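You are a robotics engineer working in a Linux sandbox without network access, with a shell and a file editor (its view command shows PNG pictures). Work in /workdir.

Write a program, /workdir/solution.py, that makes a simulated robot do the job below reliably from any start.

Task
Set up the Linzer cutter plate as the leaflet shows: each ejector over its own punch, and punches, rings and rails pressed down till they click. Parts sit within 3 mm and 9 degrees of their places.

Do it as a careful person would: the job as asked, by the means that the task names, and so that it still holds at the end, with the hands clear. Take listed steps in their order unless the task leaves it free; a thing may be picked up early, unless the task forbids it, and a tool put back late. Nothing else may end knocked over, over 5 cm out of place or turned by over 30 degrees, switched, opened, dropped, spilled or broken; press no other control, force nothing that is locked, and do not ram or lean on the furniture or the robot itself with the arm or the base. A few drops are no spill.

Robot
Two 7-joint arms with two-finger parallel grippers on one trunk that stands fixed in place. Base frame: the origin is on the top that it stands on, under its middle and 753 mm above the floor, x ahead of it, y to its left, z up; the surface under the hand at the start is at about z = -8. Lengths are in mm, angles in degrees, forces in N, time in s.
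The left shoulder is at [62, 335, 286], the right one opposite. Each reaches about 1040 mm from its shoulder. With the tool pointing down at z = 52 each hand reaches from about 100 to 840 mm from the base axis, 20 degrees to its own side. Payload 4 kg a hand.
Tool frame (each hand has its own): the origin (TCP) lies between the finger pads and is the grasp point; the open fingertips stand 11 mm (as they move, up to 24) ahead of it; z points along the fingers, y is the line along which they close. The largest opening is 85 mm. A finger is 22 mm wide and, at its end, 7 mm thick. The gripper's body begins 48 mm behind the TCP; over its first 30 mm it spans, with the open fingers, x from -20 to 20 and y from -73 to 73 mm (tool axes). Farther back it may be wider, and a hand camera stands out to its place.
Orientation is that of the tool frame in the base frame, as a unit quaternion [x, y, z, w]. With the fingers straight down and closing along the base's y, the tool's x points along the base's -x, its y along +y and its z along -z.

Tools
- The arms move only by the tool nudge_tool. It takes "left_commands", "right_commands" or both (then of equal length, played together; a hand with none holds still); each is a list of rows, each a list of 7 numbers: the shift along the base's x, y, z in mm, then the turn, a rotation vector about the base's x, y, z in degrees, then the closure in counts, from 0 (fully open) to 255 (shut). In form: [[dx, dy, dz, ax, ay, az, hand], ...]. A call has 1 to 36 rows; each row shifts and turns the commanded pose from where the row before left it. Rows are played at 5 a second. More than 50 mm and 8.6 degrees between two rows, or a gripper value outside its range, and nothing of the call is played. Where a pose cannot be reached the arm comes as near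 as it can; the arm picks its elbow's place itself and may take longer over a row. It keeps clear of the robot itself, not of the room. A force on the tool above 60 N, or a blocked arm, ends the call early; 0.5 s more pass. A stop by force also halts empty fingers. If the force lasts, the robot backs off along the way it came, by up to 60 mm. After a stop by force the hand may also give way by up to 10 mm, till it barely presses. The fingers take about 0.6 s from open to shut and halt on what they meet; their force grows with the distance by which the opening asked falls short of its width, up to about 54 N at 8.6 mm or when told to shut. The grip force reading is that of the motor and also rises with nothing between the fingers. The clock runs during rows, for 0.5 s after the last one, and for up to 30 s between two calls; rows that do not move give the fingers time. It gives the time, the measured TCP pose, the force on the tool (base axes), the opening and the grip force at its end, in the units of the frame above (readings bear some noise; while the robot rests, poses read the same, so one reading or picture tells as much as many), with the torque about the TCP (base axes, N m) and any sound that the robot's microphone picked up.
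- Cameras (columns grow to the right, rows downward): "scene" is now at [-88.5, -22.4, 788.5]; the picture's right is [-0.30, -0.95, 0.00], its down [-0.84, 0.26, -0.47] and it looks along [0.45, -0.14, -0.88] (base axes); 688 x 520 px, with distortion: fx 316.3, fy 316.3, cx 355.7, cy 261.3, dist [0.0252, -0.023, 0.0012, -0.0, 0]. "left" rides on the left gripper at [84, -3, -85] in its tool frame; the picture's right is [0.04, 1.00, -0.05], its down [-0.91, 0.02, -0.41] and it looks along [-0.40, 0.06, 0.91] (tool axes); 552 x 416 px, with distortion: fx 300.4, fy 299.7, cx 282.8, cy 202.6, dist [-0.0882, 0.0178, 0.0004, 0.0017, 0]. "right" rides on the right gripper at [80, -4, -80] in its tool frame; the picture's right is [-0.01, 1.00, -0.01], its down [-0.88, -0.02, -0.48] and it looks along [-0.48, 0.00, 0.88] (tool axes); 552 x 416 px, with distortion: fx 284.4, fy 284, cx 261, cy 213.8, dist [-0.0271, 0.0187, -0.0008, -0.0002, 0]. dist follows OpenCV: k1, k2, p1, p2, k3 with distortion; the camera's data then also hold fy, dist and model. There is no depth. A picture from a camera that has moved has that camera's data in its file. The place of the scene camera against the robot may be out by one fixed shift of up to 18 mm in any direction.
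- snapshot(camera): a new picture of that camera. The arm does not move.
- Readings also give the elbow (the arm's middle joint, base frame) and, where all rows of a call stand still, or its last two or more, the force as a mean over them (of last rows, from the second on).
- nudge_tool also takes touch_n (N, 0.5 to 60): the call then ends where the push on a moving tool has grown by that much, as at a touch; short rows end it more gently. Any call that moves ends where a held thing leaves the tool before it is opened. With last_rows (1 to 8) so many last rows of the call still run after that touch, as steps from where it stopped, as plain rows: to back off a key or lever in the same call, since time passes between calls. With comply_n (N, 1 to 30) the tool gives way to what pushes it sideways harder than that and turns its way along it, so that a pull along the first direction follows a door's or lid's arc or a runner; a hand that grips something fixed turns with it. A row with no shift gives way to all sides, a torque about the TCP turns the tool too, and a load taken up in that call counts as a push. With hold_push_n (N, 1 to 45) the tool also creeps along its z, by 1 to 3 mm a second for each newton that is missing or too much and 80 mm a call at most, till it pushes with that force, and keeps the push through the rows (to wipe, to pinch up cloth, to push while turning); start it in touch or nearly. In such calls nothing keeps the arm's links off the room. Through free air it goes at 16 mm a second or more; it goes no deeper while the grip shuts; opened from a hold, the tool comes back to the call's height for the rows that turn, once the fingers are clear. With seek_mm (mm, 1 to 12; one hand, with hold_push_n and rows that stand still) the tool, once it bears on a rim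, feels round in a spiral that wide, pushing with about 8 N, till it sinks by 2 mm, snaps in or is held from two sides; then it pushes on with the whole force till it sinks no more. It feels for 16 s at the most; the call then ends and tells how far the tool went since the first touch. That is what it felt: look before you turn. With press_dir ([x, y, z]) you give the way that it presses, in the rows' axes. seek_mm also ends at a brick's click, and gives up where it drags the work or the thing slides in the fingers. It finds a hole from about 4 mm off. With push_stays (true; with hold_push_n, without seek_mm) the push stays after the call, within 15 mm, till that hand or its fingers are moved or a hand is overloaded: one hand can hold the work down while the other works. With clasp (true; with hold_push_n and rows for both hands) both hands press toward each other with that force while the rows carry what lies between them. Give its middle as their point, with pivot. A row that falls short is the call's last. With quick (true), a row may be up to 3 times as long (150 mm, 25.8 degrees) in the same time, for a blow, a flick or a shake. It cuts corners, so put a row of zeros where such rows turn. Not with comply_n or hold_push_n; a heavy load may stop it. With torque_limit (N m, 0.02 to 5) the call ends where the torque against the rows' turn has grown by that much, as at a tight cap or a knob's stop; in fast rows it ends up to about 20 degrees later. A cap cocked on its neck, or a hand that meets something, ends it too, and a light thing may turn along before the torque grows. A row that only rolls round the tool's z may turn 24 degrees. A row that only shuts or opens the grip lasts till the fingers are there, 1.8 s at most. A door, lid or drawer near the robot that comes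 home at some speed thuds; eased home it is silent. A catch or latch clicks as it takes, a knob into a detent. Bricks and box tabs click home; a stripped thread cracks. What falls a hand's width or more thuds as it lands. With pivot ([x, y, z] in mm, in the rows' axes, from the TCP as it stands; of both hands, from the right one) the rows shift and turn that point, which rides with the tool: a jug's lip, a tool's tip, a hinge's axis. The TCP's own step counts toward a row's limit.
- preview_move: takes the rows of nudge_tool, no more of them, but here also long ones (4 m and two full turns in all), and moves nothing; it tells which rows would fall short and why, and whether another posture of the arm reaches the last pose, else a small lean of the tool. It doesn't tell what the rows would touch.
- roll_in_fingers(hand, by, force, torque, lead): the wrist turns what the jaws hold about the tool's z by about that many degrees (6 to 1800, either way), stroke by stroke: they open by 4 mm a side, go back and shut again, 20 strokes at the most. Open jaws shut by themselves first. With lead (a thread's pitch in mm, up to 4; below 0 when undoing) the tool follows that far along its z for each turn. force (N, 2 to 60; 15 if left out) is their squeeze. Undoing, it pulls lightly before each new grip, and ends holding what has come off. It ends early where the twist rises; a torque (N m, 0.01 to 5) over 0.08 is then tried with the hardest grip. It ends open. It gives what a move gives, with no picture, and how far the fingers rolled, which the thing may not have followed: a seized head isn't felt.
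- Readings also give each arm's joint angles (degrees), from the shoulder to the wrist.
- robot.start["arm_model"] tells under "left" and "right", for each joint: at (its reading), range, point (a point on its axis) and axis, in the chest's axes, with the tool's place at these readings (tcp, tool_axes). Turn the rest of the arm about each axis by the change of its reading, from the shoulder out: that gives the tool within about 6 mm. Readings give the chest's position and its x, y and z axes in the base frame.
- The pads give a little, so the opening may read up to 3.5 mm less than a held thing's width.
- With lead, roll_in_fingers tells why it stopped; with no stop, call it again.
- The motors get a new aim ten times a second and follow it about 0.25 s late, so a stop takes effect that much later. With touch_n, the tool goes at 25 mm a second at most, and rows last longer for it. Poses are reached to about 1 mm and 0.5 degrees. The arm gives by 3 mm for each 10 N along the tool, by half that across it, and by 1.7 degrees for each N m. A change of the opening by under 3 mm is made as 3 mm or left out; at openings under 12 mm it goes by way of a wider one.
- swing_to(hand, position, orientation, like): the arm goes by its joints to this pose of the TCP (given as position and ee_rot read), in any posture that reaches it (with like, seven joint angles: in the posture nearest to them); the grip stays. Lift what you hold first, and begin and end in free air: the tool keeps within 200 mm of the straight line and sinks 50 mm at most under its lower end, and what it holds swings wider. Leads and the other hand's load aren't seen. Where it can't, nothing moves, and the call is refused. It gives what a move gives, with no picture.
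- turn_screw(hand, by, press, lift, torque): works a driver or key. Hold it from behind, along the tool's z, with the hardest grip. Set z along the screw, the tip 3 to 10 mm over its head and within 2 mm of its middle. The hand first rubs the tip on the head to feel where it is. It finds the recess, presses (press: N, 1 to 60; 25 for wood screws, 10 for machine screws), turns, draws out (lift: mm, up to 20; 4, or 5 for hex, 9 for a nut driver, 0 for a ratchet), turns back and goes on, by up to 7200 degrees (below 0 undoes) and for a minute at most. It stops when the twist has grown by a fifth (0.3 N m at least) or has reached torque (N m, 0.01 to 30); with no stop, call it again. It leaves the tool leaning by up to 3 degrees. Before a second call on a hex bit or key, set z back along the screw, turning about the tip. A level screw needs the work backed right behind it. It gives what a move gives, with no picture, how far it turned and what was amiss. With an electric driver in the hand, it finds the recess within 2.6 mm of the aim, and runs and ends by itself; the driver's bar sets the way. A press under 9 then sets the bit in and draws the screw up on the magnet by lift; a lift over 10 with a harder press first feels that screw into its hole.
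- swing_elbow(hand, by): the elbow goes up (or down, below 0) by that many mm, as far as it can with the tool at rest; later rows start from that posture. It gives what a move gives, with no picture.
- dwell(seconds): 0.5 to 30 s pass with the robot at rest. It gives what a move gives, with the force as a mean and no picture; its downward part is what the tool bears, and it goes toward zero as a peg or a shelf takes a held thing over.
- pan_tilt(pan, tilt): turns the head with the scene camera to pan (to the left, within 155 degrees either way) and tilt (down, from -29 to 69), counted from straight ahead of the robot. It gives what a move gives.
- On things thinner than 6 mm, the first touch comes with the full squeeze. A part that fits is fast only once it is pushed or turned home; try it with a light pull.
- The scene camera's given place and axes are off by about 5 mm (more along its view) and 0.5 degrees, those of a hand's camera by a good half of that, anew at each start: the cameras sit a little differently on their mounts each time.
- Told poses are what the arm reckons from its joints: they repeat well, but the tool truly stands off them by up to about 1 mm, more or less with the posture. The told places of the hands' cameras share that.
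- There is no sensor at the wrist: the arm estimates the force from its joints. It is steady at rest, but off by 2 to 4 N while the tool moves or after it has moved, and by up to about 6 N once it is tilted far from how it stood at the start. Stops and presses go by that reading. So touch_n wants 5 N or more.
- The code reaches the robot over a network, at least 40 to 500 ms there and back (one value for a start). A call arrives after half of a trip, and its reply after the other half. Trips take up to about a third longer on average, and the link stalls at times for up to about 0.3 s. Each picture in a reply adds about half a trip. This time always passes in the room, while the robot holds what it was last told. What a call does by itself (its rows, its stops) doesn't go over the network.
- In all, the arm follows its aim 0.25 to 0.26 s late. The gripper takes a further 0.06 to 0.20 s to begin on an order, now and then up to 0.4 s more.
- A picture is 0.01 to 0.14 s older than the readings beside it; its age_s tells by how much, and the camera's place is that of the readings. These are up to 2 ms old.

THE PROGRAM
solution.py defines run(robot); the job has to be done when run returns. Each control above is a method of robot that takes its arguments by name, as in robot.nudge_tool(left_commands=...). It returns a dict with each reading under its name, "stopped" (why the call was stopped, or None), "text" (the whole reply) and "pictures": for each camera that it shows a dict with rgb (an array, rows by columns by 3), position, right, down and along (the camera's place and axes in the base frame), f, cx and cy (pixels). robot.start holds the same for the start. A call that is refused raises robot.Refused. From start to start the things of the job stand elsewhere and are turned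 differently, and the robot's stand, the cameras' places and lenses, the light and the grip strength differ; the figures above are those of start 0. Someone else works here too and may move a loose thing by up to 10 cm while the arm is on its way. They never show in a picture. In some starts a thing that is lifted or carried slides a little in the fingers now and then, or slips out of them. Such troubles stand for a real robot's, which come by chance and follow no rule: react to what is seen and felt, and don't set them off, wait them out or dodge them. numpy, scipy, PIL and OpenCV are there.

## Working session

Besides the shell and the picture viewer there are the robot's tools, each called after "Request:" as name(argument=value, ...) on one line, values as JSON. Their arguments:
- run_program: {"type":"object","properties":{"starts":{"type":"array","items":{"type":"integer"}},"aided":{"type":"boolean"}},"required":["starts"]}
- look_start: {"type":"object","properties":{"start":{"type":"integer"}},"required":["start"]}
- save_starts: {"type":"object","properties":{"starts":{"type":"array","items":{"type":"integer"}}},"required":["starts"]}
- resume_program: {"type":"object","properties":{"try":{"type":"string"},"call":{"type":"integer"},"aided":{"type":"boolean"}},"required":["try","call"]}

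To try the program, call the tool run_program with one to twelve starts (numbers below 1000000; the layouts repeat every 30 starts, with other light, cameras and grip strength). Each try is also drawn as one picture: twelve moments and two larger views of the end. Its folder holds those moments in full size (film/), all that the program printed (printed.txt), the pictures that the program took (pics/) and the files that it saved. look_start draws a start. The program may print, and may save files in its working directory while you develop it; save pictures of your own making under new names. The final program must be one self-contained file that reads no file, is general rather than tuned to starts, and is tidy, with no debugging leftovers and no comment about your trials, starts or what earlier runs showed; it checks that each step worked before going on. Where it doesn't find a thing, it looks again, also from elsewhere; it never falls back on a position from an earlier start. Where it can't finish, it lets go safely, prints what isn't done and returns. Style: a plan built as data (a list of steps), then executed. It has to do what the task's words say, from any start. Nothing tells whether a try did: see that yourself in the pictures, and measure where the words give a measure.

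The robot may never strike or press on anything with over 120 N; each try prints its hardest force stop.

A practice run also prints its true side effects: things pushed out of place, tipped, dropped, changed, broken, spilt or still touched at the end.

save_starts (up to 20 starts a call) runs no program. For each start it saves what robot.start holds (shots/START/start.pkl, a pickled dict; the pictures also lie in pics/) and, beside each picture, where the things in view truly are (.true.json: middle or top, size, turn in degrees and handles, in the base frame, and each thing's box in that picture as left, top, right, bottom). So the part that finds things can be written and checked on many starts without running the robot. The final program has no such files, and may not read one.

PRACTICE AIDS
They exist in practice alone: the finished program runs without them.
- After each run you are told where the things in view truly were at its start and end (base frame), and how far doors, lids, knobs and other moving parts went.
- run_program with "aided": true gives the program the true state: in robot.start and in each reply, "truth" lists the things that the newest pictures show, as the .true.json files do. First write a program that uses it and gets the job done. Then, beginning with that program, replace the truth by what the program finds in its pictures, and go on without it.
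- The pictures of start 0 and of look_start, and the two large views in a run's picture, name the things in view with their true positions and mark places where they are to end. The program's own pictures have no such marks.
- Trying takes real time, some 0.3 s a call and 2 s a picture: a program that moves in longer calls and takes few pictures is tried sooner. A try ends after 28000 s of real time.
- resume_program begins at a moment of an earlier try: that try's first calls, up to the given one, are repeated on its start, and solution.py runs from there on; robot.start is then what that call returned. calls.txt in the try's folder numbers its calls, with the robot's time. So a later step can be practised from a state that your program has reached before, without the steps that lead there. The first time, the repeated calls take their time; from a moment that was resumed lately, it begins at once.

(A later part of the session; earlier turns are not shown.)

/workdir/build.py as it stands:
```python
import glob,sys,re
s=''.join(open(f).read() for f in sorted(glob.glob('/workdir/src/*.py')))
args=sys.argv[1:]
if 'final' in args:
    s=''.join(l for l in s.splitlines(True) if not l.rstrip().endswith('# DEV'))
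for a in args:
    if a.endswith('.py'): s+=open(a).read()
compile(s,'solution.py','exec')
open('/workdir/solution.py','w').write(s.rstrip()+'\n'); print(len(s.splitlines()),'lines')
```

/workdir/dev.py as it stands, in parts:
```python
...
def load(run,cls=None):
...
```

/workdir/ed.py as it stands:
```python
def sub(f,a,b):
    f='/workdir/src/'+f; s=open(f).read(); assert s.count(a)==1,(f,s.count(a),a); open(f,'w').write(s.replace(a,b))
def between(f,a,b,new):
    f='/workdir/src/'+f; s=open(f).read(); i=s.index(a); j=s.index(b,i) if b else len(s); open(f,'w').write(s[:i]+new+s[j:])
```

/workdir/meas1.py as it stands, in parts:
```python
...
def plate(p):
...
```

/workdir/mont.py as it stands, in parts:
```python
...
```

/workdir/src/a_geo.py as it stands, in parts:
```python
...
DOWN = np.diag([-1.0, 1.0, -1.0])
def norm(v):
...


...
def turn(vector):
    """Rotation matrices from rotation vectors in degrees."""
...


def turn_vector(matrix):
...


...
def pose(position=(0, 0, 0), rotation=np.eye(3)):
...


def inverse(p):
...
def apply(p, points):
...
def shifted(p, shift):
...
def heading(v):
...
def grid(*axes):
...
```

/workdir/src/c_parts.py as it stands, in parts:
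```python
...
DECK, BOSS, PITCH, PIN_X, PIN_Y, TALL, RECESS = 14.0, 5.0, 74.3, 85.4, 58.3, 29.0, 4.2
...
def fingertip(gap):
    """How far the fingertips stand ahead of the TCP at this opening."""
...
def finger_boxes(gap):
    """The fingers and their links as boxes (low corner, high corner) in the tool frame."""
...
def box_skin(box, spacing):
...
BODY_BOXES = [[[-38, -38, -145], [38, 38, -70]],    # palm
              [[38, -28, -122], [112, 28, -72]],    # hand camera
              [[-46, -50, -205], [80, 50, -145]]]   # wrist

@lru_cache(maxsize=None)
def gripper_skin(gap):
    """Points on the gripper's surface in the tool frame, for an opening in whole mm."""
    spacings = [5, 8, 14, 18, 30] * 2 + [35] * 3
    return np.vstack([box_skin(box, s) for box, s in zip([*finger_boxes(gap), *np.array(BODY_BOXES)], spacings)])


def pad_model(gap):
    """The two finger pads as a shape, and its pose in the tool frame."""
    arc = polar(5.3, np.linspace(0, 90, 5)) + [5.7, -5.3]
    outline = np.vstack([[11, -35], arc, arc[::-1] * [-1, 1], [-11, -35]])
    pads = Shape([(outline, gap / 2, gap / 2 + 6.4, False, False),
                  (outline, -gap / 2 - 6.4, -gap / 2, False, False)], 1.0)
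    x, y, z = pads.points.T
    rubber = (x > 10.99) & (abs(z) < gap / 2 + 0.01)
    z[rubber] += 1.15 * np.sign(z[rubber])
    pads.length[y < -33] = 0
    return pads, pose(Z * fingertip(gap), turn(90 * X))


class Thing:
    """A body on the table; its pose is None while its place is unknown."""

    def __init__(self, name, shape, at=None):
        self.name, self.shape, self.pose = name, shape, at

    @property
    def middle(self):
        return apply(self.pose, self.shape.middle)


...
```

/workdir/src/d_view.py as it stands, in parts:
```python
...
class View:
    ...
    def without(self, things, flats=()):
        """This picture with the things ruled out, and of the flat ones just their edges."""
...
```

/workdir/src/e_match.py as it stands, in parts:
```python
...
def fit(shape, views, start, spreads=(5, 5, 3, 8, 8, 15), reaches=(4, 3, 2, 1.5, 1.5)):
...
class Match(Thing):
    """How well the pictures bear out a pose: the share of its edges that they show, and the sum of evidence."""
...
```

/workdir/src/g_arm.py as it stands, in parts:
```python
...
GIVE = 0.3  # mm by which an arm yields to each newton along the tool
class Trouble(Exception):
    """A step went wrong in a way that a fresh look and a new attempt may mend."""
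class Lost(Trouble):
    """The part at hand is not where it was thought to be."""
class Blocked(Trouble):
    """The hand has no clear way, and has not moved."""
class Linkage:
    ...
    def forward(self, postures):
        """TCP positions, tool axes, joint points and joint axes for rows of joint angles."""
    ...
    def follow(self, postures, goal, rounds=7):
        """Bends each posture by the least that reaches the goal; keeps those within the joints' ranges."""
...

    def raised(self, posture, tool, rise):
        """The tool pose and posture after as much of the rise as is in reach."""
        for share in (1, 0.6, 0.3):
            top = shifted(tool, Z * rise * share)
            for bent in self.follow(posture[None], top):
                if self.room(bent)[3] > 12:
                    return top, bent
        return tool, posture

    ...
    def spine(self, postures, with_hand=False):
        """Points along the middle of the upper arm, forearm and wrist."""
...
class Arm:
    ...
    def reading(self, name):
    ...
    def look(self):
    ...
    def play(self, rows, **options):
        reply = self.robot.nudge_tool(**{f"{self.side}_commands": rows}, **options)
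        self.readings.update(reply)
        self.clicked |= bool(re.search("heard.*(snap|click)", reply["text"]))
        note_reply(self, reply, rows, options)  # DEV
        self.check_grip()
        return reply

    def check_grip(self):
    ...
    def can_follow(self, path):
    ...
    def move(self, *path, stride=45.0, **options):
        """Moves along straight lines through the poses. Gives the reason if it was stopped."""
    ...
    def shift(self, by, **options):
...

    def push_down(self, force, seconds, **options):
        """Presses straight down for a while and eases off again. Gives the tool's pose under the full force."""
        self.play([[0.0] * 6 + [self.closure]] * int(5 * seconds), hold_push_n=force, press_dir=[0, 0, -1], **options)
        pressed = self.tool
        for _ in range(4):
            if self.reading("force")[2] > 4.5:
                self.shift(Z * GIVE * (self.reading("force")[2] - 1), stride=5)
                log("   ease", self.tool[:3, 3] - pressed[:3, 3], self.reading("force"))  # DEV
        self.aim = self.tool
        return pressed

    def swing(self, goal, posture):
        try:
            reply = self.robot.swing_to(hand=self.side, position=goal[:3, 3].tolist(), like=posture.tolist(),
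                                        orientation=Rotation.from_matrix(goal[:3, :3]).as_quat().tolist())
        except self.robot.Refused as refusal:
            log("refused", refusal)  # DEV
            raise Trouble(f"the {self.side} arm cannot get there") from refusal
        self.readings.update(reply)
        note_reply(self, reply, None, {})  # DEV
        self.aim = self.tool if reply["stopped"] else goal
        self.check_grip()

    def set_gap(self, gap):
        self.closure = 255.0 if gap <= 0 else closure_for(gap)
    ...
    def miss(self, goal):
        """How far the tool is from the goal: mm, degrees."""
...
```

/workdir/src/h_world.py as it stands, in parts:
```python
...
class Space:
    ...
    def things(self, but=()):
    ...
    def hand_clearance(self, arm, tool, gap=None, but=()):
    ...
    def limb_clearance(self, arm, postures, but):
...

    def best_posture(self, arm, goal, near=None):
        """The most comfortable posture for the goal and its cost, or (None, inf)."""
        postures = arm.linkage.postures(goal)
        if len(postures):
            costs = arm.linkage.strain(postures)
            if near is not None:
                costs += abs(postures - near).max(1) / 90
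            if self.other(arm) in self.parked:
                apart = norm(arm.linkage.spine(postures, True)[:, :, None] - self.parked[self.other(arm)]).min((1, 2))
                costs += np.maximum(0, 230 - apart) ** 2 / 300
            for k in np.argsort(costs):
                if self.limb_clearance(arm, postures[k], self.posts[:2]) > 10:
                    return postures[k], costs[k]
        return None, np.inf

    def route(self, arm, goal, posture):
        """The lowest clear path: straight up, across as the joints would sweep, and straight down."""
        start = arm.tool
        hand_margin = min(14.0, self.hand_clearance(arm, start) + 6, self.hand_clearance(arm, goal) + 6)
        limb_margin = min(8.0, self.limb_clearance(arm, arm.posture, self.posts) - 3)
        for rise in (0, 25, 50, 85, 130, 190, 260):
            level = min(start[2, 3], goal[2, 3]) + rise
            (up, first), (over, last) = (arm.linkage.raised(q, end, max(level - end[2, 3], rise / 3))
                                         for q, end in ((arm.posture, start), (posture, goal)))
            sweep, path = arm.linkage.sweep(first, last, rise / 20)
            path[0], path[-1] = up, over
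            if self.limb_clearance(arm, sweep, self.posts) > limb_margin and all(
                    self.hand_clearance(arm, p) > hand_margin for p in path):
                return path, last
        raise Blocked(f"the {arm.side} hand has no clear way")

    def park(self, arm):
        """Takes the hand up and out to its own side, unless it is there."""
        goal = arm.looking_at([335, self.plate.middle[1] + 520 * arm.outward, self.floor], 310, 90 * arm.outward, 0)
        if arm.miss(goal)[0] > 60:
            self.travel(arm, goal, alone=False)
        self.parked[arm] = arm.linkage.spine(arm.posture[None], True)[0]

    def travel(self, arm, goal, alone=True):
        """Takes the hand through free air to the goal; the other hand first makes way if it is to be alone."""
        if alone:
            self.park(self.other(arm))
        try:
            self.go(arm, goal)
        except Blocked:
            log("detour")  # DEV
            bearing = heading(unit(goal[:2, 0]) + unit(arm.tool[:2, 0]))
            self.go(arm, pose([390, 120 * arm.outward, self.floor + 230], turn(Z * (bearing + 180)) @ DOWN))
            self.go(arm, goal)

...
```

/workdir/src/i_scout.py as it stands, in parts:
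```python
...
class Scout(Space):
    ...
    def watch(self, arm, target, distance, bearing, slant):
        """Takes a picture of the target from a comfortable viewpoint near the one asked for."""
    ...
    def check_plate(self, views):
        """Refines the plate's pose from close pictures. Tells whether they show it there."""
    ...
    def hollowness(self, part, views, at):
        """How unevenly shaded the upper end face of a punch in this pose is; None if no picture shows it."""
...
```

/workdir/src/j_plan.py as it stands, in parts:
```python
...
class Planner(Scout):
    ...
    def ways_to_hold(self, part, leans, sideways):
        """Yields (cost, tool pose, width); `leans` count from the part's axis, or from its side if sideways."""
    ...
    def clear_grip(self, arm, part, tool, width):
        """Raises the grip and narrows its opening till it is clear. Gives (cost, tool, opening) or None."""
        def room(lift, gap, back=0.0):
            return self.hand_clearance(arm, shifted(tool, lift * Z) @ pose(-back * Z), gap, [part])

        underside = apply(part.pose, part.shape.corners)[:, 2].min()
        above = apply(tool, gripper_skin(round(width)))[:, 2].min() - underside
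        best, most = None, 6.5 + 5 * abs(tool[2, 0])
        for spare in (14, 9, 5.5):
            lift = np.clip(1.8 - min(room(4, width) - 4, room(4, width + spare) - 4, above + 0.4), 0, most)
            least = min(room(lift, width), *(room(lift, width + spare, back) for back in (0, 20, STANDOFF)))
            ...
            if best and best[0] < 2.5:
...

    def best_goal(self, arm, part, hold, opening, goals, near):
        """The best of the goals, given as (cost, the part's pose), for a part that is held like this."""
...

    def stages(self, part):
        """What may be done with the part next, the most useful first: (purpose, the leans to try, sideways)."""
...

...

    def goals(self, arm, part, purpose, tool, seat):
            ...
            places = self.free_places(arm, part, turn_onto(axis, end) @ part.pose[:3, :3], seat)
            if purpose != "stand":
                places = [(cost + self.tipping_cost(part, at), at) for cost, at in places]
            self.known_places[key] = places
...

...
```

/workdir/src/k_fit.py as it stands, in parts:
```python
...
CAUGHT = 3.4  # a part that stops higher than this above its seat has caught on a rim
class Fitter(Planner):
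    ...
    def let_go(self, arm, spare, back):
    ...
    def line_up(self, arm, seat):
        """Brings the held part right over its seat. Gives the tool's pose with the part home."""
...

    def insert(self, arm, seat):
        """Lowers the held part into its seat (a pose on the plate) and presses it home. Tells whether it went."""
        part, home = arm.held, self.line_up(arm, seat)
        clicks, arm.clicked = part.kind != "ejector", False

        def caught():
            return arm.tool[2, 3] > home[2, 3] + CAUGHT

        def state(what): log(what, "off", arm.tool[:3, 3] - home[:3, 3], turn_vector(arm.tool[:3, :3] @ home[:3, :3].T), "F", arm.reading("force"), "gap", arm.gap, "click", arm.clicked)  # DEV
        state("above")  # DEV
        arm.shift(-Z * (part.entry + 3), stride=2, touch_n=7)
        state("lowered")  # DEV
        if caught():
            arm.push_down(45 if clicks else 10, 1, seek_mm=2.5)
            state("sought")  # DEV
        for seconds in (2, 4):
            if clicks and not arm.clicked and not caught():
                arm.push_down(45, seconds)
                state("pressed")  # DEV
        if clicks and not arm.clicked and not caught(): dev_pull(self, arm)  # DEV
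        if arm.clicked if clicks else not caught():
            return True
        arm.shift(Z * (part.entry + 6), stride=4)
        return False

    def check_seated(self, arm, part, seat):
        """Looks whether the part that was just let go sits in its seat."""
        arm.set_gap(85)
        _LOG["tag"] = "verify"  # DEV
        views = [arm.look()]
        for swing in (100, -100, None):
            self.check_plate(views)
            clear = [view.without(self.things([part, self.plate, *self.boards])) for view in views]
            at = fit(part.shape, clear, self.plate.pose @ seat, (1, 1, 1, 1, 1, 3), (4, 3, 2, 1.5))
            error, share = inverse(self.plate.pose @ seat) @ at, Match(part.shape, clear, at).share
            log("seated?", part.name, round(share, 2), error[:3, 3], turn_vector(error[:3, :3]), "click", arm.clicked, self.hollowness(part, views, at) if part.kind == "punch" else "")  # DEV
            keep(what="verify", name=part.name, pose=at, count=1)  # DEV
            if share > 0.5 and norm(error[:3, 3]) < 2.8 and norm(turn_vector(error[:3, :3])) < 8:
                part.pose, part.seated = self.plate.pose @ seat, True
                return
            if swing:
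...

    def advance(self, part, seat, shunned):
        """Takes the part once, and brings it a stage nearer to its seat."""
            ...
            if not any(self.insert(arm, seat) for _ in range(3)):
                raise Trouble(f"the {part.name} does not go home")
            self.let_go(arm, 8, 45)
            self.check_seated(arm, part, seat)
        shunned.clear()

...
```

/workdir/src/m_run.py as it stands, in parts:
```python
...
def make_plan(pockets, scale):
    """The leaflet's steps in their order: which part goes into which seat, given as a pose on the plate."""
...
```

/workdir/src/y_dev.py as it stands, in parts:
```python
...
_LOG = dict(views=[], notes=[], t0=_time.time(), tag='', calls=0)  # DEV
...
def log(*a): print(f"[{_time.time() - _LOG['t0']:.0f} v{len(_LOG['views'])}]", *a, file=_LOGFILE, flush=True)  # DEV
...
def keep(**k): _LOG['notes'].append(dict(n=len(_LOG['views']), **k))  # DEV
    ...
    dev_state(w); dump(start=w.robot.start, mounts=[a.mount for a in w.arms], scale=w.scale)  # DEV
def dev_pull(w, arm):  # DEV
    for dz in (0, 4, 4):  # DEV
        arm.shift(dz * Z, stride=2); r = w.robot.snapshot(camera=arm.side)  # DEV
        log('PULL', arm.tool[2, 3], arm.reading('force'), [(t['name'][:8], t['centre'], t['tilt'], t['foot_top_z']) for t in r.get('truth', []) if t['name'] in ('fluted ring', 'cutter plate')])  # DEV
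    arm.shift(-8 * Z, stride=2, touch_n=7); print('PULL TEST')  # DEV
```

```bash
cd /workdir && cat > e1.py <<'E'
from ed import *
between('g_arm.py','    def push_down(','    def swing(','''    def push_down(self, force, seconds, **options):
        self.play([[0.0] * 6 + [self.closure]] * int(5 * seconds), hold_push_n=force, press_dir=[0, 0, -1], **options)
        self.aim = shifted(self.tool, -Z * GIVE * max(0.0, self.reading("force")[2]))

''')
sub('g_arm.py','''        reply = self.robot.nudge_tool(**{f"{self.side}_commands": rows}, **options)
        self.readings.update(reply)
''','''        before = self.posture  # DEV
        reply = self.robot.nudge_tool(**{f"{self.side}_commands": rows}, **options)
        self.readings.update(reply)
        _LOG.setdefault("moves", []).append((self.side, before, rows, options, self.posture, reply["stopped"], reply["clock"]))  # DEV
''')
between('k_fit.py','    def insert(','    def advance(','''    def insert(self, arm, seat):
        """Lowers the held part into its seat, a pose on the plate. Tells whether it went in."""
        part, home = arm.held, self.line_up(arm, seat)
        arm.clicked = False
        def state(what): log(what, "off", arm.tool[:3, 3] - home[:3, 3], turn_vector(arm.tool[:3, :3] @ home[:3, :3].T), "F", arm.reading("force"), "gap", arm.gap, "click", arm.clicked)  # DEV
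        state("above")  # DEV
        arm.shift(-Z * (part.entry + 3), stride=2, touch_n=7)
        state("lowered")  # DEV
        if arm.tool[2, 3] > home[2, 3] + CAUGHT:
            arm.push_down(9, 1, seek_mm=2.5)
            arm.shift(Z * (arm.tool - arm.aim)[2, 3])
            state("sought")  # DEV
        if arm.tool[2, 3] > home[2, 3] + CAUGHT and not arm.clicked:
            arm.shift(Z * (part.entry + 6), stride=4)
            return False
        _LOG["home"] = arm.tool  # DEV
        return True

    def check_placed(self, arm, part, seat):
        """Looks whether the part that was just let go stands in its seat."""
        arm.set_gap(85)
        _LOG["tag"] = "verify"  # DEV
        views = [arm.look()]
        for swing in (100, -100, None):
            self.check_plate(views)
            clear = [view.without(self.things([part, self.plate, *self.boards])) for view in views]
            at = fit(part.shape, clear, shifted(self.plate.pose @ seat, Z), (1, 1, 1, 1, 1, 3), (4, 3, 2, 1.5))
            error, share = inverse(self.plate.pose @ seat) @ at, Match(part.shape, clear, at).share
            log("seated?", part.name, round(share, 2), error[:3, 3], turn_vector(error[:3, :3]), "click", arm.clicked, self.hollowness(part, views, at) if part.kind == "punch" else "")  # DEV
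            keep(what="verify", name=part.name, pose=at, count=1)  # DEV
            if share > 0.5 and norm(error[:2, 3]) < 2.5 and error[2, 3] < CAUGHT and norm(turn_vector(error[:3, :3])) < 8:
                part.pose = self.plate.pose @ seat
                return
            if swing:
                views.append(self.watch(arm, part.middle, 210, heading(views[0].tool[:3, 0]) + swing, 30))
        raise Lost(f"the {part.name} does not stand in its seat")

    def press_home(self, arm, part):
        """Presses on the part's top with the fingertips till it clicks."""
        gap = 41 * self.scale if part.kind == "ring" else 0.0
        for station in (0, 0) if part.kind != "rail" else (0, -PIN_X, PIN_X, 0):
            tool = self.pressing_pose(arm, part, apply(part.pose, [station * self.scale, 0, part.shape.height]), gap)
            arm.set_gap(gap)
            self.travel(arm, shifted(tool, 16 * Z))
            arm.shift(-17 * Z, stride=3, touch_n=7)
            log("touched", arm.tool[:3, 3] - tool[:3, 3], arm.reading("force"))  # DEV
            if arm.tool[2, 3] < tool[2, 3] + CAUGHT + 1.5:
                arm.push_down(45, 2)
                if not arm.clicked:
                    arm.shift(-3 * Z, stride=0.4)
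            log("pressed", arm.tool[:3, 3] - tool[:3, 3], arm.reading("force"), arm.clicked)  # DEV
            arm.shift(Z * (tool[2, 3] + 22 - arm.aim[2, 3]), stride=6)
            if arm.clicked:
                return
        dev_pull(self, arm)  # DEV
        return  # DEV
        raise Trouble(f"the {part.name} does not click")

''')
sub('k_fit.py','''                raise Trouble(f"the {part.name} does not go home")
            self.let_go(arm, 8, 45)
            self.check_seated(arm, part, seat)
''','''                raise Trouble(f"the {part.name} does not go in")
            self.let_go(arm, 8, 45)
            self.check_placed(arm, part, seat)
            if part.kind != "ejector" and not arm.clicked:
                self.press_home(arm, part)
            part.seated = True
''')
sub('j_plan.py','''    def stages(self''','''    def pressing_pose(self, arm, part, point, gap):
        """A tool pose, as upright as may be, in which the fingertips rest on the point."""
        pads, tips = pad_model(gap)
        best = np.inf, None
        for swing, lean in sorted(grid(range(-180, 180, 30), (0, -12, 12, -24, 24)), key=lambda way: abs(way) @ [1, 9]):
            cost = abs(swing) / 30 + abs(lean) * 0.3
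            if cost + 3 > best[0]:
                break
            tool = pose(rotation=turn(Z * (heading(-arm.tool[:3, 0]) + swing)) @ turn(Y * lean) @ DOWN)
            points = apply(tool @ tips, pads.points)
            tool = shifted(tool, point - points[points[:, 2] < points[:, 2].min() + 0.1].mean(0))
            if self.hand_clearance(arm, shifted(tool, 5 * Z), gap, [part]) > 4:
                best = min(best, (cost + self.best_posture(arm, shifted(tool, 16 * Z))[1], tool), key=lambda entry: entry[0])
        if best[1] is None:
            raise Trouble(f"the {arm.side} hand cannot press on the {part.name}")
        return best[1]

    def stages(self''')
between('y_dev.py','def dev_pull',None,'''def dev_pull(w, arm):  # DEV
    arm.set_gap(62); w.travel(arm, _LOG['home'] @ pose(-45 * Z)); arm.move(_LOG['home'], stride=5, touch_n=10); arm.set_gap(0)  # DEV
    for dz in (0, 4, 4):  # DEV
        arm.shift(dz * Z, stride=2); arm.look()  # DEV
        log('PULL', arm.tool[2, 3], arm.reading('force'), [(t['name'][:8], t['centre'], t['tilt'], t['foot_top_z']) for t in _LOG.get('truth') or [] if t['name'] in ('fluted ring', 'cutter plate')])  # DEV
    arm.shift(-8 * Z, stride=2, touch_n=7); print('PULL TEST'); w.let_go(arm, 8, 45)  # DEV
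''')
E
python3 e1.py && python3 build.py
```

```text
1811 lines
```

Request:
run_program(starts=[8], aided=true)

```text
start 8: the program ran to its end; ended at 581 s after 373 calls; force stops 0; side effects: none; picture: runs/015_start8/film.png
truly, at the start (base frame, mm): star ejector middle [250.0, 150.0, 7.0], turned 59.0 degrees; heart ejector middle [270.0, 1.0, 20.0], turned -75.0 degrees; diamond ejector middle [328.0, -35.0, 20.0], turned 44.0 degrees; star punch middle [184.0, 46.0, 14.0], turned 73.0 degrees; fluted ring middle [252.0, -525.0, 27.0], turned -132.0 degrees; heart punch middle [235.0, -253.0, 11.0], turned -88.0 degrees; fluted ring middle [203.0, -503.0, 27.0], turned -74.0 degrees; diamond punch middle [405.0, -98.0, 23.0], turned -71.0 degrees; fluted ring middle [166.0, -631.0, 14.0], turned -137.0 degrees; roller rail middle [350.0, -581.0, 27.0], turned 102.0 degrees; roller rail middle [454.0, -647.0, 21.0], turned 65.0 degrees; cutter plate leaflet middle [590.0, -307.0, 122.0], turned -88.0 degrees; ring board middle [321.0, -575.0, 6.0], turned -86.0 degrees; punch board middle [340.0, -10.0, 6.0], turned -91.0 degrees; green towel middle [265.0, -868.0, 26.0], its own corners [[302.0, -827.0, 3.0], [160.0, -908.0, 27.0], [286.0, -810.0, 1.0], [412.0, -848.0, 5.0]], 16% lying open; cutter plate middle [333.0, -285.0, 13.0], turned -91.0 degrees
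truly, at the end (base frame, mm): star ejector middle [250.0, 150.0, 7.0], turned 59.0 degrees; heart ejector middle [270.0, 1.0, 20.0], turned -75.0 degrees; diamond ejector middle [328.0, -35.0, 20.0], turned 44.0 degrees; star punch middle [335.0, -212.0, 28.0], turned -20.0 degrees; fluted ring middle [252.0, -525.0, 27.0], turned -132.0 degrees; heart punch middle [410.0, -495.0, 20.0], turned 0.0 degrees; fluted ring middle [203.0, -503.0, 27.0], turned -74.0 degrees; diamond punch middle [405.0, -98.0, 23.0], turned -71.0 degrees; fluted ring middle [166.0, -631.0, 14.0], turned -137.0 degrees; roller rail middle [350.0, -581.0, 27.0], turned 102.0 degrees; roller rail middle [454.0, -647.0, 21.0], turned 65.0 degrees; green towel middle [265.0, -868.0, 26.0], its own corners [[302.0, -827.0, 3.0], [160.0, -908.0, 27.0], [286.0, -810.0, 1.0], [412.0, -848.0, 5.0]], 16% lying open; ring board middle [322.0, -575.0, 6.0], turned -86.0 degrees; punch board middle [340.0, -10.0, 6.0], turned -91.0 degrees
Trying again: the left hand has no clear way.
NOT DONE heart punch
done 1
```

```bash
cd /workdir && cat > lg.sh <<'E'
#!/bin/bash
# usage: lg.sh run [from-pattern] [lines] [exclude]
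grep -v -E "${4:-travel|reply|above off}" /workdir/runs/$1/log.txt | awk -v pat="${2:-=====}" '$0~pat{p=1} p' | cut -c1-${W:-200} | sed 's/  */ /g' | head -${3:-60}
E
chmod +x lg.sh; ./lg.sh 015_start8 "lowered" 62
```

```text
[174 v18] lowered off [ 0.12 -0.76 1.8 ] [ 0.19 0.29 -0.09] F [1.5 1. 4.1] gap 24.5 click False
[177 v19] plate 0.91 1636 [0.32 0.01 0.01] -0.01
[177 v19] seated? star punch 0.64 [ 0.24 -0.25 0.75] [-0.94 0.27 0.78] click False 0.08606599094915209
[181 v19] touched [ 0.16 -0.89 2.05] [0.6 0.7 4. ]
[186 v19] pressed [ 1.96 -2.59 0.65] [-3.5 13. 45. ] True
[188 v19] ===== heart punch in its pocket call 81
[193 v19] grip heart punch tilt 91 stand right cost 5.6 w 24.4 open 38.4 z [-0.51 -0.02 -0.86] x [ 0.86 0.04 -0.51] goal [440. 15. 12.]
[208 v21] inspect heart punch right {'heart punch': (0.73, 1.88), 'diamond punch': (0.56, 1.03)} moved [-0.35 -0.17 -0.13] [0.8, 0.67]
[208 v21] ends heart punch 90 [0.033151533820165585, None]
[210 v21] grip heart punch tilt 90 lay right cost 9.4 w 24.4 open 38.4 z [-0.25 -0.01 -0.97] x [ 0.97 0.05 -0.25] goal [ 409. -481. 24.]
[213 v22] standoff 0.72 305 [-0.02 0.09 0.05] [ 234.59 -252.83 11.55]
[216 v22] closed heart punch 24.5 expected 24.4 F [ 1.5 -1.7 -0.6] 29.3
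[223 v23] hold heart punch 0.76 98 [ 0.76 -0.45 0.41] [-0.58 -4. 0.16] gap 24.5
[223 v23] hold heart punch 0.84 121 [-1.29 -0.31 3.08] [-1.07 -7.61 0.31] gap 24.5
[232 v23] grip heart punch tilt 90 stand right cost 6.5 w 24.4 open 38.4 z [-0.02 0.5 -0.87] x [ 0.04 -0.87 -0.5 ] goal [ 410. -495. 12.]
[240 v25] inspect heart punch right {'heart punch': (0.63, 1.41), 'diamond punch': (0.42, 0.35)} moved [-5.91 1.34 -2.78] [0.71, 0.54]
[240 v25] ends heart punch 90 [0.12451256054690049, 0.043012500720949254]
[242 v25] grip heart punch tilt 90 lay right cost 10.4 w 21.6 open 35.6 z [ 0.12 0.01 -0.99] x [-0.02 1. 0. ] goal [ 410. -481. 20.]
[248 v26] standoff 0.63 306 [-0.02 -0.08 -0.02] [ 403.71 -495.38 20.34]
[255 v26] closed heart punch 22.0 expected 21.6 F [ 0.1 0.6 -0.9] 30.3
[259 v27] hold heart punch 0.66 78 [0.44 0.04 0.18] [-0.01 -0.29 -0.24] gap 22.0
[259 v27] hold heart punch 0.68 81 [ 0.1 -0.02 0.8 ] [ 0.19 -0.11 -0.32] gap 22.0
[269 v27] grip heart punch tilt 90 lay right cost 10.1 w 21.6 open 35.6 z [ 0.12 -0. -0.99] x [-0.03 1. -0. ] goal [ 410. -481. 20.]
[281 v29] inspect heart punch right {'heart punch': (0.65, 1.49), 'diamond punch': (0.37, 0.1)} moved [-0.08 -0.43 0.06] [0.61, 0.68]
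[281 v29] ends heart punch 90 [0.10526368292106578, 0.04416230787926732]
[283 v29] grip heart punch tilt 90 lay right cost 10.2 w 21.6 open 35.6 z [ 0.12 0.01 -0.99] x [-0.03 1. 0.01] goal [ 410. -481. 20.]
[287 v30] standoff 0.61 307 [-0.02 0.05 -0.07] [ 410.96 -494.43 20.41]
[293 v30] closed heart punch 21.7 expected 21.6 F [-0.2 1.8 -0.3] 29.7
[298 v31] hold heart punch 0.66 73 [-0.49 0.29 -0.15] [ 0.23 -0.04 -0.35] gap 21.7
[298 v31] hold heart punch 0.66 74 [-1.07 0.29 0.56] [ 0.71 -0.12 -0.23] gap 21.7
[309 v31] grip heart punch tilt 90 lay right cost 10.1 w 21.6 open 35.6 z [ 0.12 0. -0.99] x [-0.03 1. -0. ] goal [ 410. -481. 20.]
[321 v33] inspect heart punch right {'heart punch': (0.63, 1.42), 'diamond punch': (0.38, 0.14)} moved [-0.56 0.18 0.11] [0.58, 0.68]
[321 v33] ends heart punch 90 [0.11270476410930617, 0.04180144576274149]
[323 v33] grip heart punch tilt 90 lay right cost 10.7 w 21.6 open 35.6 z [ 0.13 0.01 -0.99] x [-0.02 1. 0. ] goal [ 410. -481. 20.]
[327 v34] standoff 0.53 306 [-0.01 0.08 -0.06] [ 409.87 -494.99 20.4 ]
[333 v34] closed heart punch 21.7 expected 21.6 F [-0.1 1.3 -0.5] 29.6
[338 v35] hold heart punch 0.69 83 [0.38 0.16 0.2 ] [-0.08 -0.2 -0.27] gap 21.7
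[338 v35] hold heart punch 0.71 87 [-0.06 0.25 0.87] [-0.37 -0.29 -0.41] gap 21.7
[348 v35] grip heart punch tilt 90 lay right cost 10.9 w 21.6 open 35.6 z [ 0.13 -0. -0.99] x [-0.02 1. -0. ] goal [ 410. -481. 20.]
[359 v37] inspect heart punch right {'heart punch': (0.63, 1.4), 'diamond punch': (0.36, 0.06)} moved [ 0.05 0.35 -0.07] [0.59, 0.66]
[359 v37] ends heart punch 90 [0.11154241501421469, 0.0470144479196422]
[361 v37] grip heart punch tilt 90 lay right cost 10.1 w 21.6 open 35.6 z [ 0.12 0.01 -0.99] x [-0.02 1. 0.01] goal [ 410. -481. 20.]
[364 v38] standoff 0.54 306 [-0.04 -0.09 -0.05] [ 410.92 -493.61 20.21]
[368 v38] closed heart punch 21.7 expected 21.6 F [ 0.7 1.3 -0.8] 29.4
[373 v39] hold heart punch 0.66 72 [-0.4 0.08 -0.1 ] [-0.12 -0.2 -0.04] gap 21.7
[373 v39] hold heart punch 0.67 75 [-0.65 0.14 0.12] [-0.81 -0.74 -0.05] gap 21.7
[384 v39] grip heart punch tilt 90 lay right cost 10.5 w 21.6 open 35.6 z [ 0.13 0.01 -0.99] x [-0.02 1. 0. ] goal [ 410. -481. 20.]
[396 v41] inspect heart punch right {'heart punch': (0.58, 1.18), 'diamond punch': (0.39, 0.19)} moved [-0.27 0.73 -0.35] [0.54, 0.63]
[396 v41] ends heart punch 90 [0.11994868786702381, 0.04421435431205744]
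[397 v41] grip heart punch tilt 90 lay right cost 11.4 w 21.6 open 35.6 z [ 0.14 0. -0.99] x [-0.01 1. 0. ] goal [ 410. -481. 20.]
[401 v42] standoff 0.57 307 [-0.01 -0.06 0.02] [ 410.33 -495.55 20.16]
[406 v42] closed heart punch 22.0 expected 21.6 F [ 0.1 0.9 -2.3] 29.9
[410 v43] hold heart punch 0.64 68 [-0.5 0.4 -0.13] [ 0.18 -0.41 -0.27] gap 22.0
[410 v43] hold heart punch 0.64 70 [-0.36 0.59 -0.41] [0.61 0.49 0.16] gap 22.0
[420 v43] grip heart punch tilt 90 lay right cost 11.7 w 21.6 open 35.6 z [ 0.15 0. -0.99] x [ 0.01 -1. -0. ] goal [ 410. -481. 20.]
[428 v45] inspect heart punch right {'heart punch': (0.64, 1.46), 'diamond punch': (0.4, 0.24)} moved [-0.41 0.27 -0.15] [0.7, 0.58]
[428 v45] ends heart punch 90 [0.10901171897836859, 0.0434660988932031]
[430 v45] grip heart punch tilt 90 lay right cost 10.5 w 21.6 open 35.6 z [ 0.13 0. -0.99] x [-0.01 1. 0. ] goal [ 410. -481. 20.]
[436 v46] standoff 0.58 305 [-0.01 0.1 -0.07] [ 410.52 -497.05 20.36]
[440 v46] closed heart punch 22.0 expected 21.6 F [-0.1 3.3 -0.3] 29.3
[445 v47] hold heart punch 0.64 71 [0.07 0.19 0.06] [0.04 0.2 0.3 ] gap 22.0
[445 v47] hold heart punch 0.66 74 [-0.01 0.15 0.27] [0.25 0.45 0.07] gap 22.0
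```

```bash
cd /workdir && cat > t6.py <<'E'
from dev import *
w=state('015_start8/state*')
part=[p for p in w.parts if p.name=='heart punch'][0]; seat=make_plan(w.pockets,w.scale)[1].seat
print(part.pose, w.floor, [b.pose[2,3]+b.shape.height for b in w.boards], apply(part.pose,part.shape.corners)[:,2].min())
w.known_places={}
purpose,leans,side=w.stages(part)[0]
for cost,tool,width in w.ways_to_hold(part,leans,side):
    for arm in w.arms[1:]:
        post,strain=w.best_posture(arm,tool@pose(-15*Z))
        c=w.clear_grip(arm,part,tool,width); more=None
        if c and post is not None:
            more=w.best_goal(arm,part,inverse(c[1])@part.pose,width+10,w.goals(arm,part,purpose,c[1],seat),post)[0]
        print(round(cost,1),round(width,1),tool[:3,2],tool[:3,1],round(strain,1),c and (round(c[0],1),c[2]),more)
E
python3 t6.py; cat > t7.py <<'E'
from dev import *
w=state('015_start8/state*'); L=pickle.load(open('runs/015_start8/log.pkl','rb')); A={a.side:a for a in w.arms}
print(L['start']['left_joint angles'],L['start']['right_joint angles'])
n=0
for side,q0,rows,opt,q1,st,clk in L['moves']:
    if len(rows)<8 or opt: continue
    K=A[side].linkage; t,Rm=K.forward(q0[None])[:2]; p=pose(t[0],Rm[0]); q=q0[None]
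    for r in rows:
        p=pose(p[:3,3]+r[:3],turn(r[3:6])@p[:3,:3]); qq=K.follow(q,p,4)
        if len(qq): q=qq
    print(side[0],len(rows),q0.round().astype(int),q1.round().astype(int),(q1-q[0]).round().astype(int)); n+=1
    if n>32: break
E
python3 t7.py
```

```text
[[   0.67   -0.74    0.01  409.83]
 [   0.01   -0.01   -1.   -481.03]
 [   0.74    0.67    0.     20.1 ]
 [   0.      0.      0.      1.  ]] -0.4973287845846954 [11.819984131607509, 11.886838062129735] 12.208153674934806
14.0 22.6 [-0.59  0.49 -0.64] [-0.74 -0.01  0.67] 0.5 None None
14.0 22.6 [-0.59  0.49 -0.64] [ 0.74  0.01 -0.67] 0.5 None None
14.9 22.6 [-0.61  0.41 -0.67] [-0.74 -0.01  0.67] 0.2 None None
14.9 22.6 [-0.61  0.41 -0.67] [ 0.74  0.01 -0.67] 0.2 None None
14.9 22.6 [-0.56  0.56 -0.61] [-0.74 -0.01  0.67] 1.0 None None
14.9 22.6 [-0.56  0.56 -0.61] [ 0.74  0.01 -0.67] 1.0 None None
16.5 22.6 [-0.48  0.7  -0.53] [-0.74 -0.01  0.67] 2.5 None None
16.5 22.6 [-0.48  0.7  -0.53] [ 0.74  0.01 -0.67] 2.5 None None
18.2 22.6 [-0.39  0.81 -0.43] [-0.74 -0.01  0.67] 4.1 None None
18.2 22.6 [-0.39  0.81 -0.43] [ 0.74  0.01 -0.67] 4.1 None None
19.0 22.6 [-0.35  0.86 -0.37] [-0.74 -0.01  0.67] inf None None
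19.0 22.6 [-0.35  0.86 -0.37] [ 0.74  0.01 -0.67] inf None None
19.9 22.6 [-0.29  0.9  -0.32] [-0.74 -0.01  0.67] inf None None
19.9 22.6 [-0.29  0.9  -0.32] [ 0.74  0.01 -0.67] inf None None
2.2 21.6 [ 0.09  0.5  -0.86] [-0.99 -0.01 -0.11] 0.3 None None
2.2 21.6 [ 0.09  0.5  -0.86] [0.99 0.01 0.11] 2.7 None None
3.0 21.6 [ 0.1   0.42 -0.9 ] [-0.99 -0.01 -0.11] 0.3 None None
3.0 21.6 [ 0.1   0.42 -0.9 ] [0.99 0.01 0.11] 2.1 None None
3.0 21.6 [ 0.09  0.57 -0.82] [-0.99 -0.01 -0.11] 0.3 None None
3.0 21.6 [ 0.09  0.57 -0.82] [0.99 0.01 0.11] 2.7 None None
4.7 21.6 [ 0.07  0.71 -0.7 ] [-0.99 -0.01 -0.11] 0.4 None None
4.7 21.6 [ 0.07  0.71 -0.7 ] [0.99 0.01 0.11] 2.7 None None
6.3 21.6 [ 0.05  0.82 -0.57] [-0.99 -0.01 -0.11] 0.4 None None
6.3 21.6 [ 0.05  0.82 -0.57] [0.99 0.01 0.11] 2.6 None None
7.2 21.6 [ 0.05  0.87 -0.5 ] [-0.99 -0.01 -0.11] 0.4 None None
7.2 21.6 [ 0.05  0.87 -0.5 ] [0.99 0.01 0.11] 2.6 None None
8.0 21.6 [ 0.04  0.91 -0.42] [-0.99 -0.01 -0.11] inf None None
8.0 21.6 [ 0.04  0.91 -0.42] [0.99 0.01 0.11] inf None None
0.0 22.4 [-0.01  0.5  -0.87] [ 1.    0.01 -0.  ] 1.2 None None
0.0 22.4 [-0.01  0.5  -0.87] [-1.   -0.01  0.  ] 0.3 None None
0.8 22.4 [-0.01  0.42 -0.91] [ 1.    0.01 -0.  ] 1.0 None None
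0.8 22.4 [-0.01  0.42 -0.91] [-1.   -0.01  0.  ] 0.2 None None
0.8 22.4 [-0.01  0.57 -0.82] [ 1.    0.01 -0.  ] 1.7 None None
0.8 22.4 [-0.01  0.57 -0.82] [-1.   -0.01  0.  ] 0.3 None None
2.5 22.4 [-0.01  0.71 -0.71] [ 1.    0.01 -0.  ] 2.8 None None
2.5 22.4 [-0.01  0.71 -0.71] [-1.   -0.01  0.  ] 0.3 None None
4.2 22.4 [-0.01  0.82 -0.58] [ 1.    0.01 -0.  ] 2.8 None None
4.2 22.4 [-0.01  0.82 -0.58] [-1.   -0.01  0.  ] 0.4 None None
5.0 22.4 [-0.01  0.86 -0.5 ] [ 1.    0.01 -0.  ] 2.8 None None
5.0 22.4 [-0.01  0.86 -0.5 ] [-1.   -0.01  0.  ] 0.4 None None
5.8 22.4 [-0.01  0.91 -0.42] [ 1.    0.01 -0.  ] inf None None
5.8 22.4 [-0.01  0.91 -0.42] [-1.   -0.01  0.  ] inf None None
[40.4, 48.0, 2.9, 32.4, -2.2, 99.6, 141.2] [-62.4, 5.8, 10.3, 97.7, -1.1, 76.5, -107.1]
l 36 [ 40  48   3  32  -2 100 141] [ 92  29  81 114 -20  65 -93] [0 0 0 0 0 0 0]
r 32 [ -62    6   10   98   -1   76 -107] [-20  28 -46 125  35  48  10] [0 0 0 0 0 0 0]
r 13 [-20  28 -46 125  35  48  10] [-46  36 -81 122  40  60  84] [0 0 0 0 0 1 0]
r 32 [-46  36 -81 122  40  60  84] [  16    9  -16  122   19   60 -133] [2 0 3 0 0 0 0]
l 34 [ 92  29  81 114 -20  65 -93] [73 64  8 33  6 89 66] [ 0  0 -1  1  1  0  0]
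l 10 [73 64  8 33  6 89 66] [ 64  56  -5  40   8  82 128] [ 1  0  2  0 -1  0  0]
l 36 [ 64  56  -5  40   8  82 128] [  78   51   43   50  -35   85 -129] [-1  0 -2 -1  1  0 -1]
l 21 [  76   23   60  104  -21   65 -111] [ 121   25   61  144  -67   13 -145] [13  4 15  3  0  5 -2]
l 23 [ 121   25   61  144  -67   13 -145] [ 68  29  16 117 -24  53 -18] [-1  0 -2  0  1  0  0]
l 15 [ 85  27  24 132 -24  25 -43] [63 52  0 66  0 62 28] [0 0 0 0 0 0 0]
l 26 [63 49 -1 64  1 67 26] [  84   19   62  112   -7   63 -109] [1 0 1 0 0 0 1]
r 26 [-45  22   9 102   9  43 -43] [ 22  30 -40 138  47  51  -1] [0 0 0 0 0 0 0]
r 15 [ 22  30 -40 138  47  51  -1] [ -6  30 -24 128   7  49 -22] [0 0 0 0 0 0 0]
r 14 [ -1  28 -22 138  10  30 -27] [-34  33 -29 122  54  38  57] [ 0  0  0  0  0 -1  0]
r 25 [-27  32 -29 121  61  48  45] [-46  37  -7 102 -16  59 -37] [0 0 1 0 0 0 0]
r 25 [-46  37  -7 102 -16  59 -37] [-62  34 -45 124  42  31  79] [-1  0  0  0  1  0 -1]
r 26 [-60  35 -44 122  42  32  79] [-46  38  -7 102 -17  59 -38] [ 0  0 -1  0  0  0  0]
r 25 [-46  38  -7 102 -17  59 -38] [-24  32 -26 120  59  47  44] [0 0 0 0 0 0 0]
r 9 [-24  32 -26 120  59  47  44] [-60  34 -43 122  38  31  83] [-1  0  0  0  0  0  1]
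r 26 [-58  34 -40 123  40  29  81] [-43  37  -3 103 -19  59 -35] [1 0 1 0 0 0 0]
r 25 [-43  37  -3 103 -19  59 -35] [-22  31 -23 121  58  45  46] [ 0  0 -1  0  1  0 -1]
r 9 [-22  31 -23 121  58  45  46] [-59  32 -40 123  36  29  84] [0 0 0 0 0 0 0]
r 26 [-56  33 -38 123  37  28  82] [-42  37  -1 103 -20  59 -34] [0 0 0 0 0 0 0]
r 25 [-42  37  -1 103 -20  59 -34] [-19  31 -20 121  56  44  47] [1 0 1 0 0 0 0]
r 8 [-19  31 -20 121  56  44  47] [-58  33 -39 122  34  29  86] [-1  0 -2  0  1  0 -1]
r 26 [-57  33 -38 123  35  28  85] [-42  37   0 103 -22  60 -33] [0 0 0 0 0 0 1]
r 26 [-42  37   0 103 -22  60 -33] [-19  31 -19 121  56  43  48] [ 0  0  0  0  0 -1  0]
r 8 [-19  31 -19 121  56  43  48] [-57  31 -37 124  34  26  86] [0 0 0 0 0 0 0]
r 25 [-16  30 -14 120  53  42  50] [-38  37   6 103 -25  60 -30] [0 0 0 0 0 0 0]
r 25 [-38  37   6 103 -25  60 -30] [-53  30 -32 123  28  27  91] [1 0 1 0 0 0 0]
r 26 [-52  31 -31 123  30  26  90] [-37  37   6 103 -25  60 -30] [ 0  0  1  0 -1  0  1]
r 26 [-37  37   6 103 -25  60 -30] [-15  30 -14 121  53  41  50] [ 0  0 -1  0  0  0  0]
r 8 [-15  30 -14 121  53  41  50] [-53  31 -32 122  29  28  91] [ 0  0  0  0  1  0 -1]
```

```bash
cd /workdir && cat > e1.py <<'E'
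from ed import *
between('c_parts.py','@lru_cache','def pad_model','')
sub('c_parts.py','''class Thing:''','''@lru_cache(maxsize=None)
def gripper_skin(gap):
    """Points on the gripper's surface in the tool frame, for an opening in whole mm."""
    spacings = [5, 8, 14, 18, 30] * 2 + [35] * 3
    points = np.vstack([box_skin(box, s) for box, s in zip([*finger_boxes(gap), *np.array(BODY_BOXES)], spacings)])
    pads, tips = pad_model(gap)
    rounded, limit = apply(tips, pads.points[pads.along[:, 2] == 0]), fingertip(gap) - 3
    return np.vstack([points[points[:, 2] < limit], rounded[rounded[:, 2] > limit]])


class Thing:''')
sub('j_plan.py',"best, most = None, 6.5 + 5 * abs(tool[2, 0])","best, most = None, 7 + 5 * abs(tool[2, 0])")
sub('j_plan.py','''            if purpose != "stand":
''','''            places = [(cost, at) for cost, at in places if norm((at - part.pose)[:3, 2:].T) @ [60, 1] > 40]
            if purpose != "stand":
''')
sub('g_arm.py','''    def raised(self''','''    def trace(self, posture, path):
        """The postures that the arm takes when its tool is led along the path; None if a joint runs out."""
        postures = [posture[None]]
        for tool in path:
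            postures.append(self.follow(postures[-1], tool, 4))
            if not len(postures[-1]):
                return None
        return np.vstack(postures)

    def raised(self''')
between('h_world.py','    def route(','    def park(','''    def route(self, arm, goal, posture):
        """The lowest clear way: straight up, across as the joints would sweep, and straight down."""
        start = arm.tool
        margin = min(14.0, self.hand_clearance(arm, start) + 6, self.hand_clearance(arm, goal) + 6)
        for rise in (0, 25, 50, 85, 130, 190, 260):
            level = min(start[2, 3], goal[2, 3]) + rise
            (up, first), (over, last) = (arm.linkage.raised(q, end, max(level - end[2, 3], rise / 3))
                                         for q, end in ((arm.posture, start), (posture, goal)))
            sweep, path = arm.linkage.sweep(first, last, rise / 20)
            path[0], path[-1] = up, over
            if rise > 100:
                margin = max(4.0, min(margin, self.hand_clearance(arm, up) - 3, self.hand_clearance(arm, over) - 3))
            if self.limbs_clear(arm, sweep) and all(self.hand_clearance(arm, tool) > margin for tool in path):
                return path, sweep
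        raise Blocked(f"the {arm.side} hand has no clear way")

''')
sub('h_world.py','''    def best_posture(''','''    def limbs_clear(self, arm, postures):
        now = self.limb_clearance(arm, arm.posture, self.posts)
        return self.limb_clearance(arm, postures, self.posts) > min(8.0, now - 3)

    def best_posture(''')
between('h_world.py','''        try:
            self.go(arm, goal)''',None,'''        for facing in (arm.tool, goal):
            try:
                return self.go(arm, goal)
            except Blocked:
                log("detour")  # DEV
                self.go(arm, pose([390, 120 * arm.outward, self.floor + 230], turn(Z * heading(-facing[:3, 0])) @ DOWN))
        return self.go(arm, goal)

    def go(self, arm, goal):
        """Leads the tool along its route if the elbow then keeps its place; else drives the joints."""
        arm.aim = arm.tool
        posture, _ = self.best_posture(arm, goal, arm.posture)
        if posture is None:
            raise Trouble(f"the {arm.side} hand cannot reach there")
        path, sweep = self.route(arm, goal, posture)
        led = arm.linkage.trace(arm.posture, path + [goal])
        if (led is not None and self.limbs_clear(arm, led)
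                and np.diff(arm.linkage.strain(np.array([posture, led[-1]]))) < 3 and arm.can_follow(path + [goal])):
            stopped = arm.move(*path, goal)
            log("travel", arm.side, goal[:3, 3], len(path), posture.round(), (arm.posture - posture).round(), abs(arm.posture - led[-1]).max().round())  # DEV
        else:
            log("travel by joints", arm.side, goal[:3, 3], len(path), arm.posture.round(), posture.round(), None if led is None else (led[-1].round(), self.limbs_clear(arm, led)))  # DEV
            stopped = arm.move(path[0])
            for k in np.linspace(0, len(path) - 1, len(path) // 10 + 2).astype(int)[1:]:
                stopped = stopped or arm.swing(path[k], sweep[k])
            stopped = stopped or arm.move(goal)
        if stopped or arm.miss(goal)[0] > 5 or arm.miss(goal)[1] > 2.5:
            arm.aim = arm.tool
            raise Trouble(f"the {arm.side} hand did not get there")


''')
sub('g_arm.py','''        self.aim = self.tool if reply["stopped"] else goal
        self.check_grip()
''','''        self.aim = self.tool if reply["stopped"] else goal
        self.check_grip()
        return reply["stopped"]
''')
E
python3 e1.py && python3 build.py && python3 t6.py | grep -v "None None"; cat > t7.py <<'E'
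from dev import *
w=state('014_start1/state*'); a=w.arms[0]
print(a.posture,a.readings['left_elbow'],w.limb_clearance(a,a.posture,w.posts),w.leaflet.middle,w.leaflet.pose[:3,0],a.linkage.spine(a.posture[None]))
E
python3 t7.py; grep "leant" runs/014_start1/log.txt | tail -2 | cut -c1-150; tail -3 runs/014_start1/log.txt | cut -c1-150; grep leaflet lst.txt | head -3
```

```text
1831 lines
[[   0.67   -0.74    0.01  409.83]
 [   0.01   -0.01   -1.   -481.03]
 [   0.74    0.67    0.     20.1 ]
 [   0.      0.      0.      1.  ]] -0.4973287845846954 [11.819984131607509, 11.886838062129735] 12.208153674934806
2.2 21.6 [ 0.09  0.5  -0.86] [-0.99 -0.01 -0.11] 0.3 (2.7, 35.639424984643455) 4.9351956911324715
2.2 21.6 [ 0.09  0.5  -0.86] [0.99 0.01 0.11] 2.7 (2.7, 35.639424984643455) inf
3.0 21.6 [ 0.1   0.42 -0.9 ] [-0.99 -0.01 -0.11] 0.3 (2.6, 35.639424984643455) 5.4329552156059115
3.0 21.6 [ 0.1   0.42 -0.9 ] [0.99 0.01 0.11] 2.1 (2.6, 35.639424984643455) inf
3.0 21.6 [ 0.09  0.57 -0.82] [-0.99 -0.01 -0.11] 0.3 (2.8, 35.639424984643455) 4.674432954599729
3.0 21.6 [ 0.09  0.57 -0.82] [0.99 0.01 0.11] 2.7 (2.8, 35.639424984643455) inf
4.7 21.6 [ 0.07  0.71 -0.7 ] [0.99 0.01 0.11] 2.7 (3.7, 35.639424984643455) 4.185450572069315
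0.0 22.4 [-0.01  0.5  -0.87] [ 1.    0.01 -0.  ] 1.2 (3.2, 36.3681771233838) inf
0.0 22.4 [-0.01  0.5  -0.87] [-1.   -0.01  0.  ] 0.3 (3.2, 36.3681771233838) 5.169850958593253
0.8 22.4 [-0.01  0.42 -0.91] [ 1.    0.01 -0.  ] 1.0 (3.0, 36.3681771233838) inf
0.8 22.4 [-0.01  0.42 -0.91] [-1.   -0.01  0.  ] 0.2 (3.0, 36.3681771233838) 5.649921763131863
0.8 22.4 [-0.01  0.57 -0.82] [ 1.    0.01 -0.  ] 1.7 (3.3, 36.3681771233838) inf
0.8 22.4 [-0.01  0.57 -0.82] [-1.   -0.01  0.  ] 0.3 (3.3, 36.3681771233838) 4.909079669006634
2.5 22.4 [-0.01  0.71 -0.71] [ 1.    0.01 -0.  ] 2.8 (3.5, 36.3681771233838) 5.272299742419654
[-63.   45.8 -24.4 129.8 133.5 -49.9  -7.2] [191.0, 600.0, 581.1] 22 [606.14 -19.86 143.68] [-0.01 -1.    0.  ] [[[117.99 469.87 432.57]
  [190.8  599.98 581.15]
  [256.78 570.98 385.41]
  [287.92 558.37 284.97]
  [323.85 418.68 199.8 ]
  [ 86.58 401.2  359.24]
  [154.39 534.93 506.86]
  [223.79 585.48 483.28]
  [272.35 564.68 335.19]
  [305.88 488.52 242.39]]]
[325 v22]   reply left 1 {} 286.9 [380.  200.1  66.3] F [ 1.6  0.8 -0.9] gap 33.4 ['the left upper arm leant on something, up to 26 N', 'hardest press
[326 v22]   reply left 7 {} 289.1 [366.8 249.9  97. ] F [ 1.3 -0.2 -1.6] gap 33.4 ['the left upper arm leant on something, up to 35 N', 'hardest press
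[327 v22]   reply left 1 {} 290.6 [366.9 250.1  96.8] F [ 1.4 -0.3 -1.7] gap 44.8 ['hardest press of base, trunk or arm so far: 135 N', 'stops so far:
[329 v22]   reply left 7 {} 292.8 [354.3 299.9 127.8] F [ 1.8  1.4 -1.3] gap 44.8 ['hardest press of base, trunk or arm so far: 135 N', 'stops so far:
[330 v22]   reply left 1 {} 294.3 [354.3 300.2 127.9] F [ 1.7  1.4 -1.3] gap 84.7 ['hardest press of base, trunk or arm so far: 135 N', 'stops so far:
   cutter plate leaflet [598, -178, 125] [421, 193, 266] -87.0 0 [-8, 258] slr
   cutter plate leaflet [600, -20, 136] [430, 197, 272] -90.0 0 [0, 272] slr
   cutter plate leaflet [596, 16, 114] [390, 179, 246] -97.0 0 [-9, 237] slr
```

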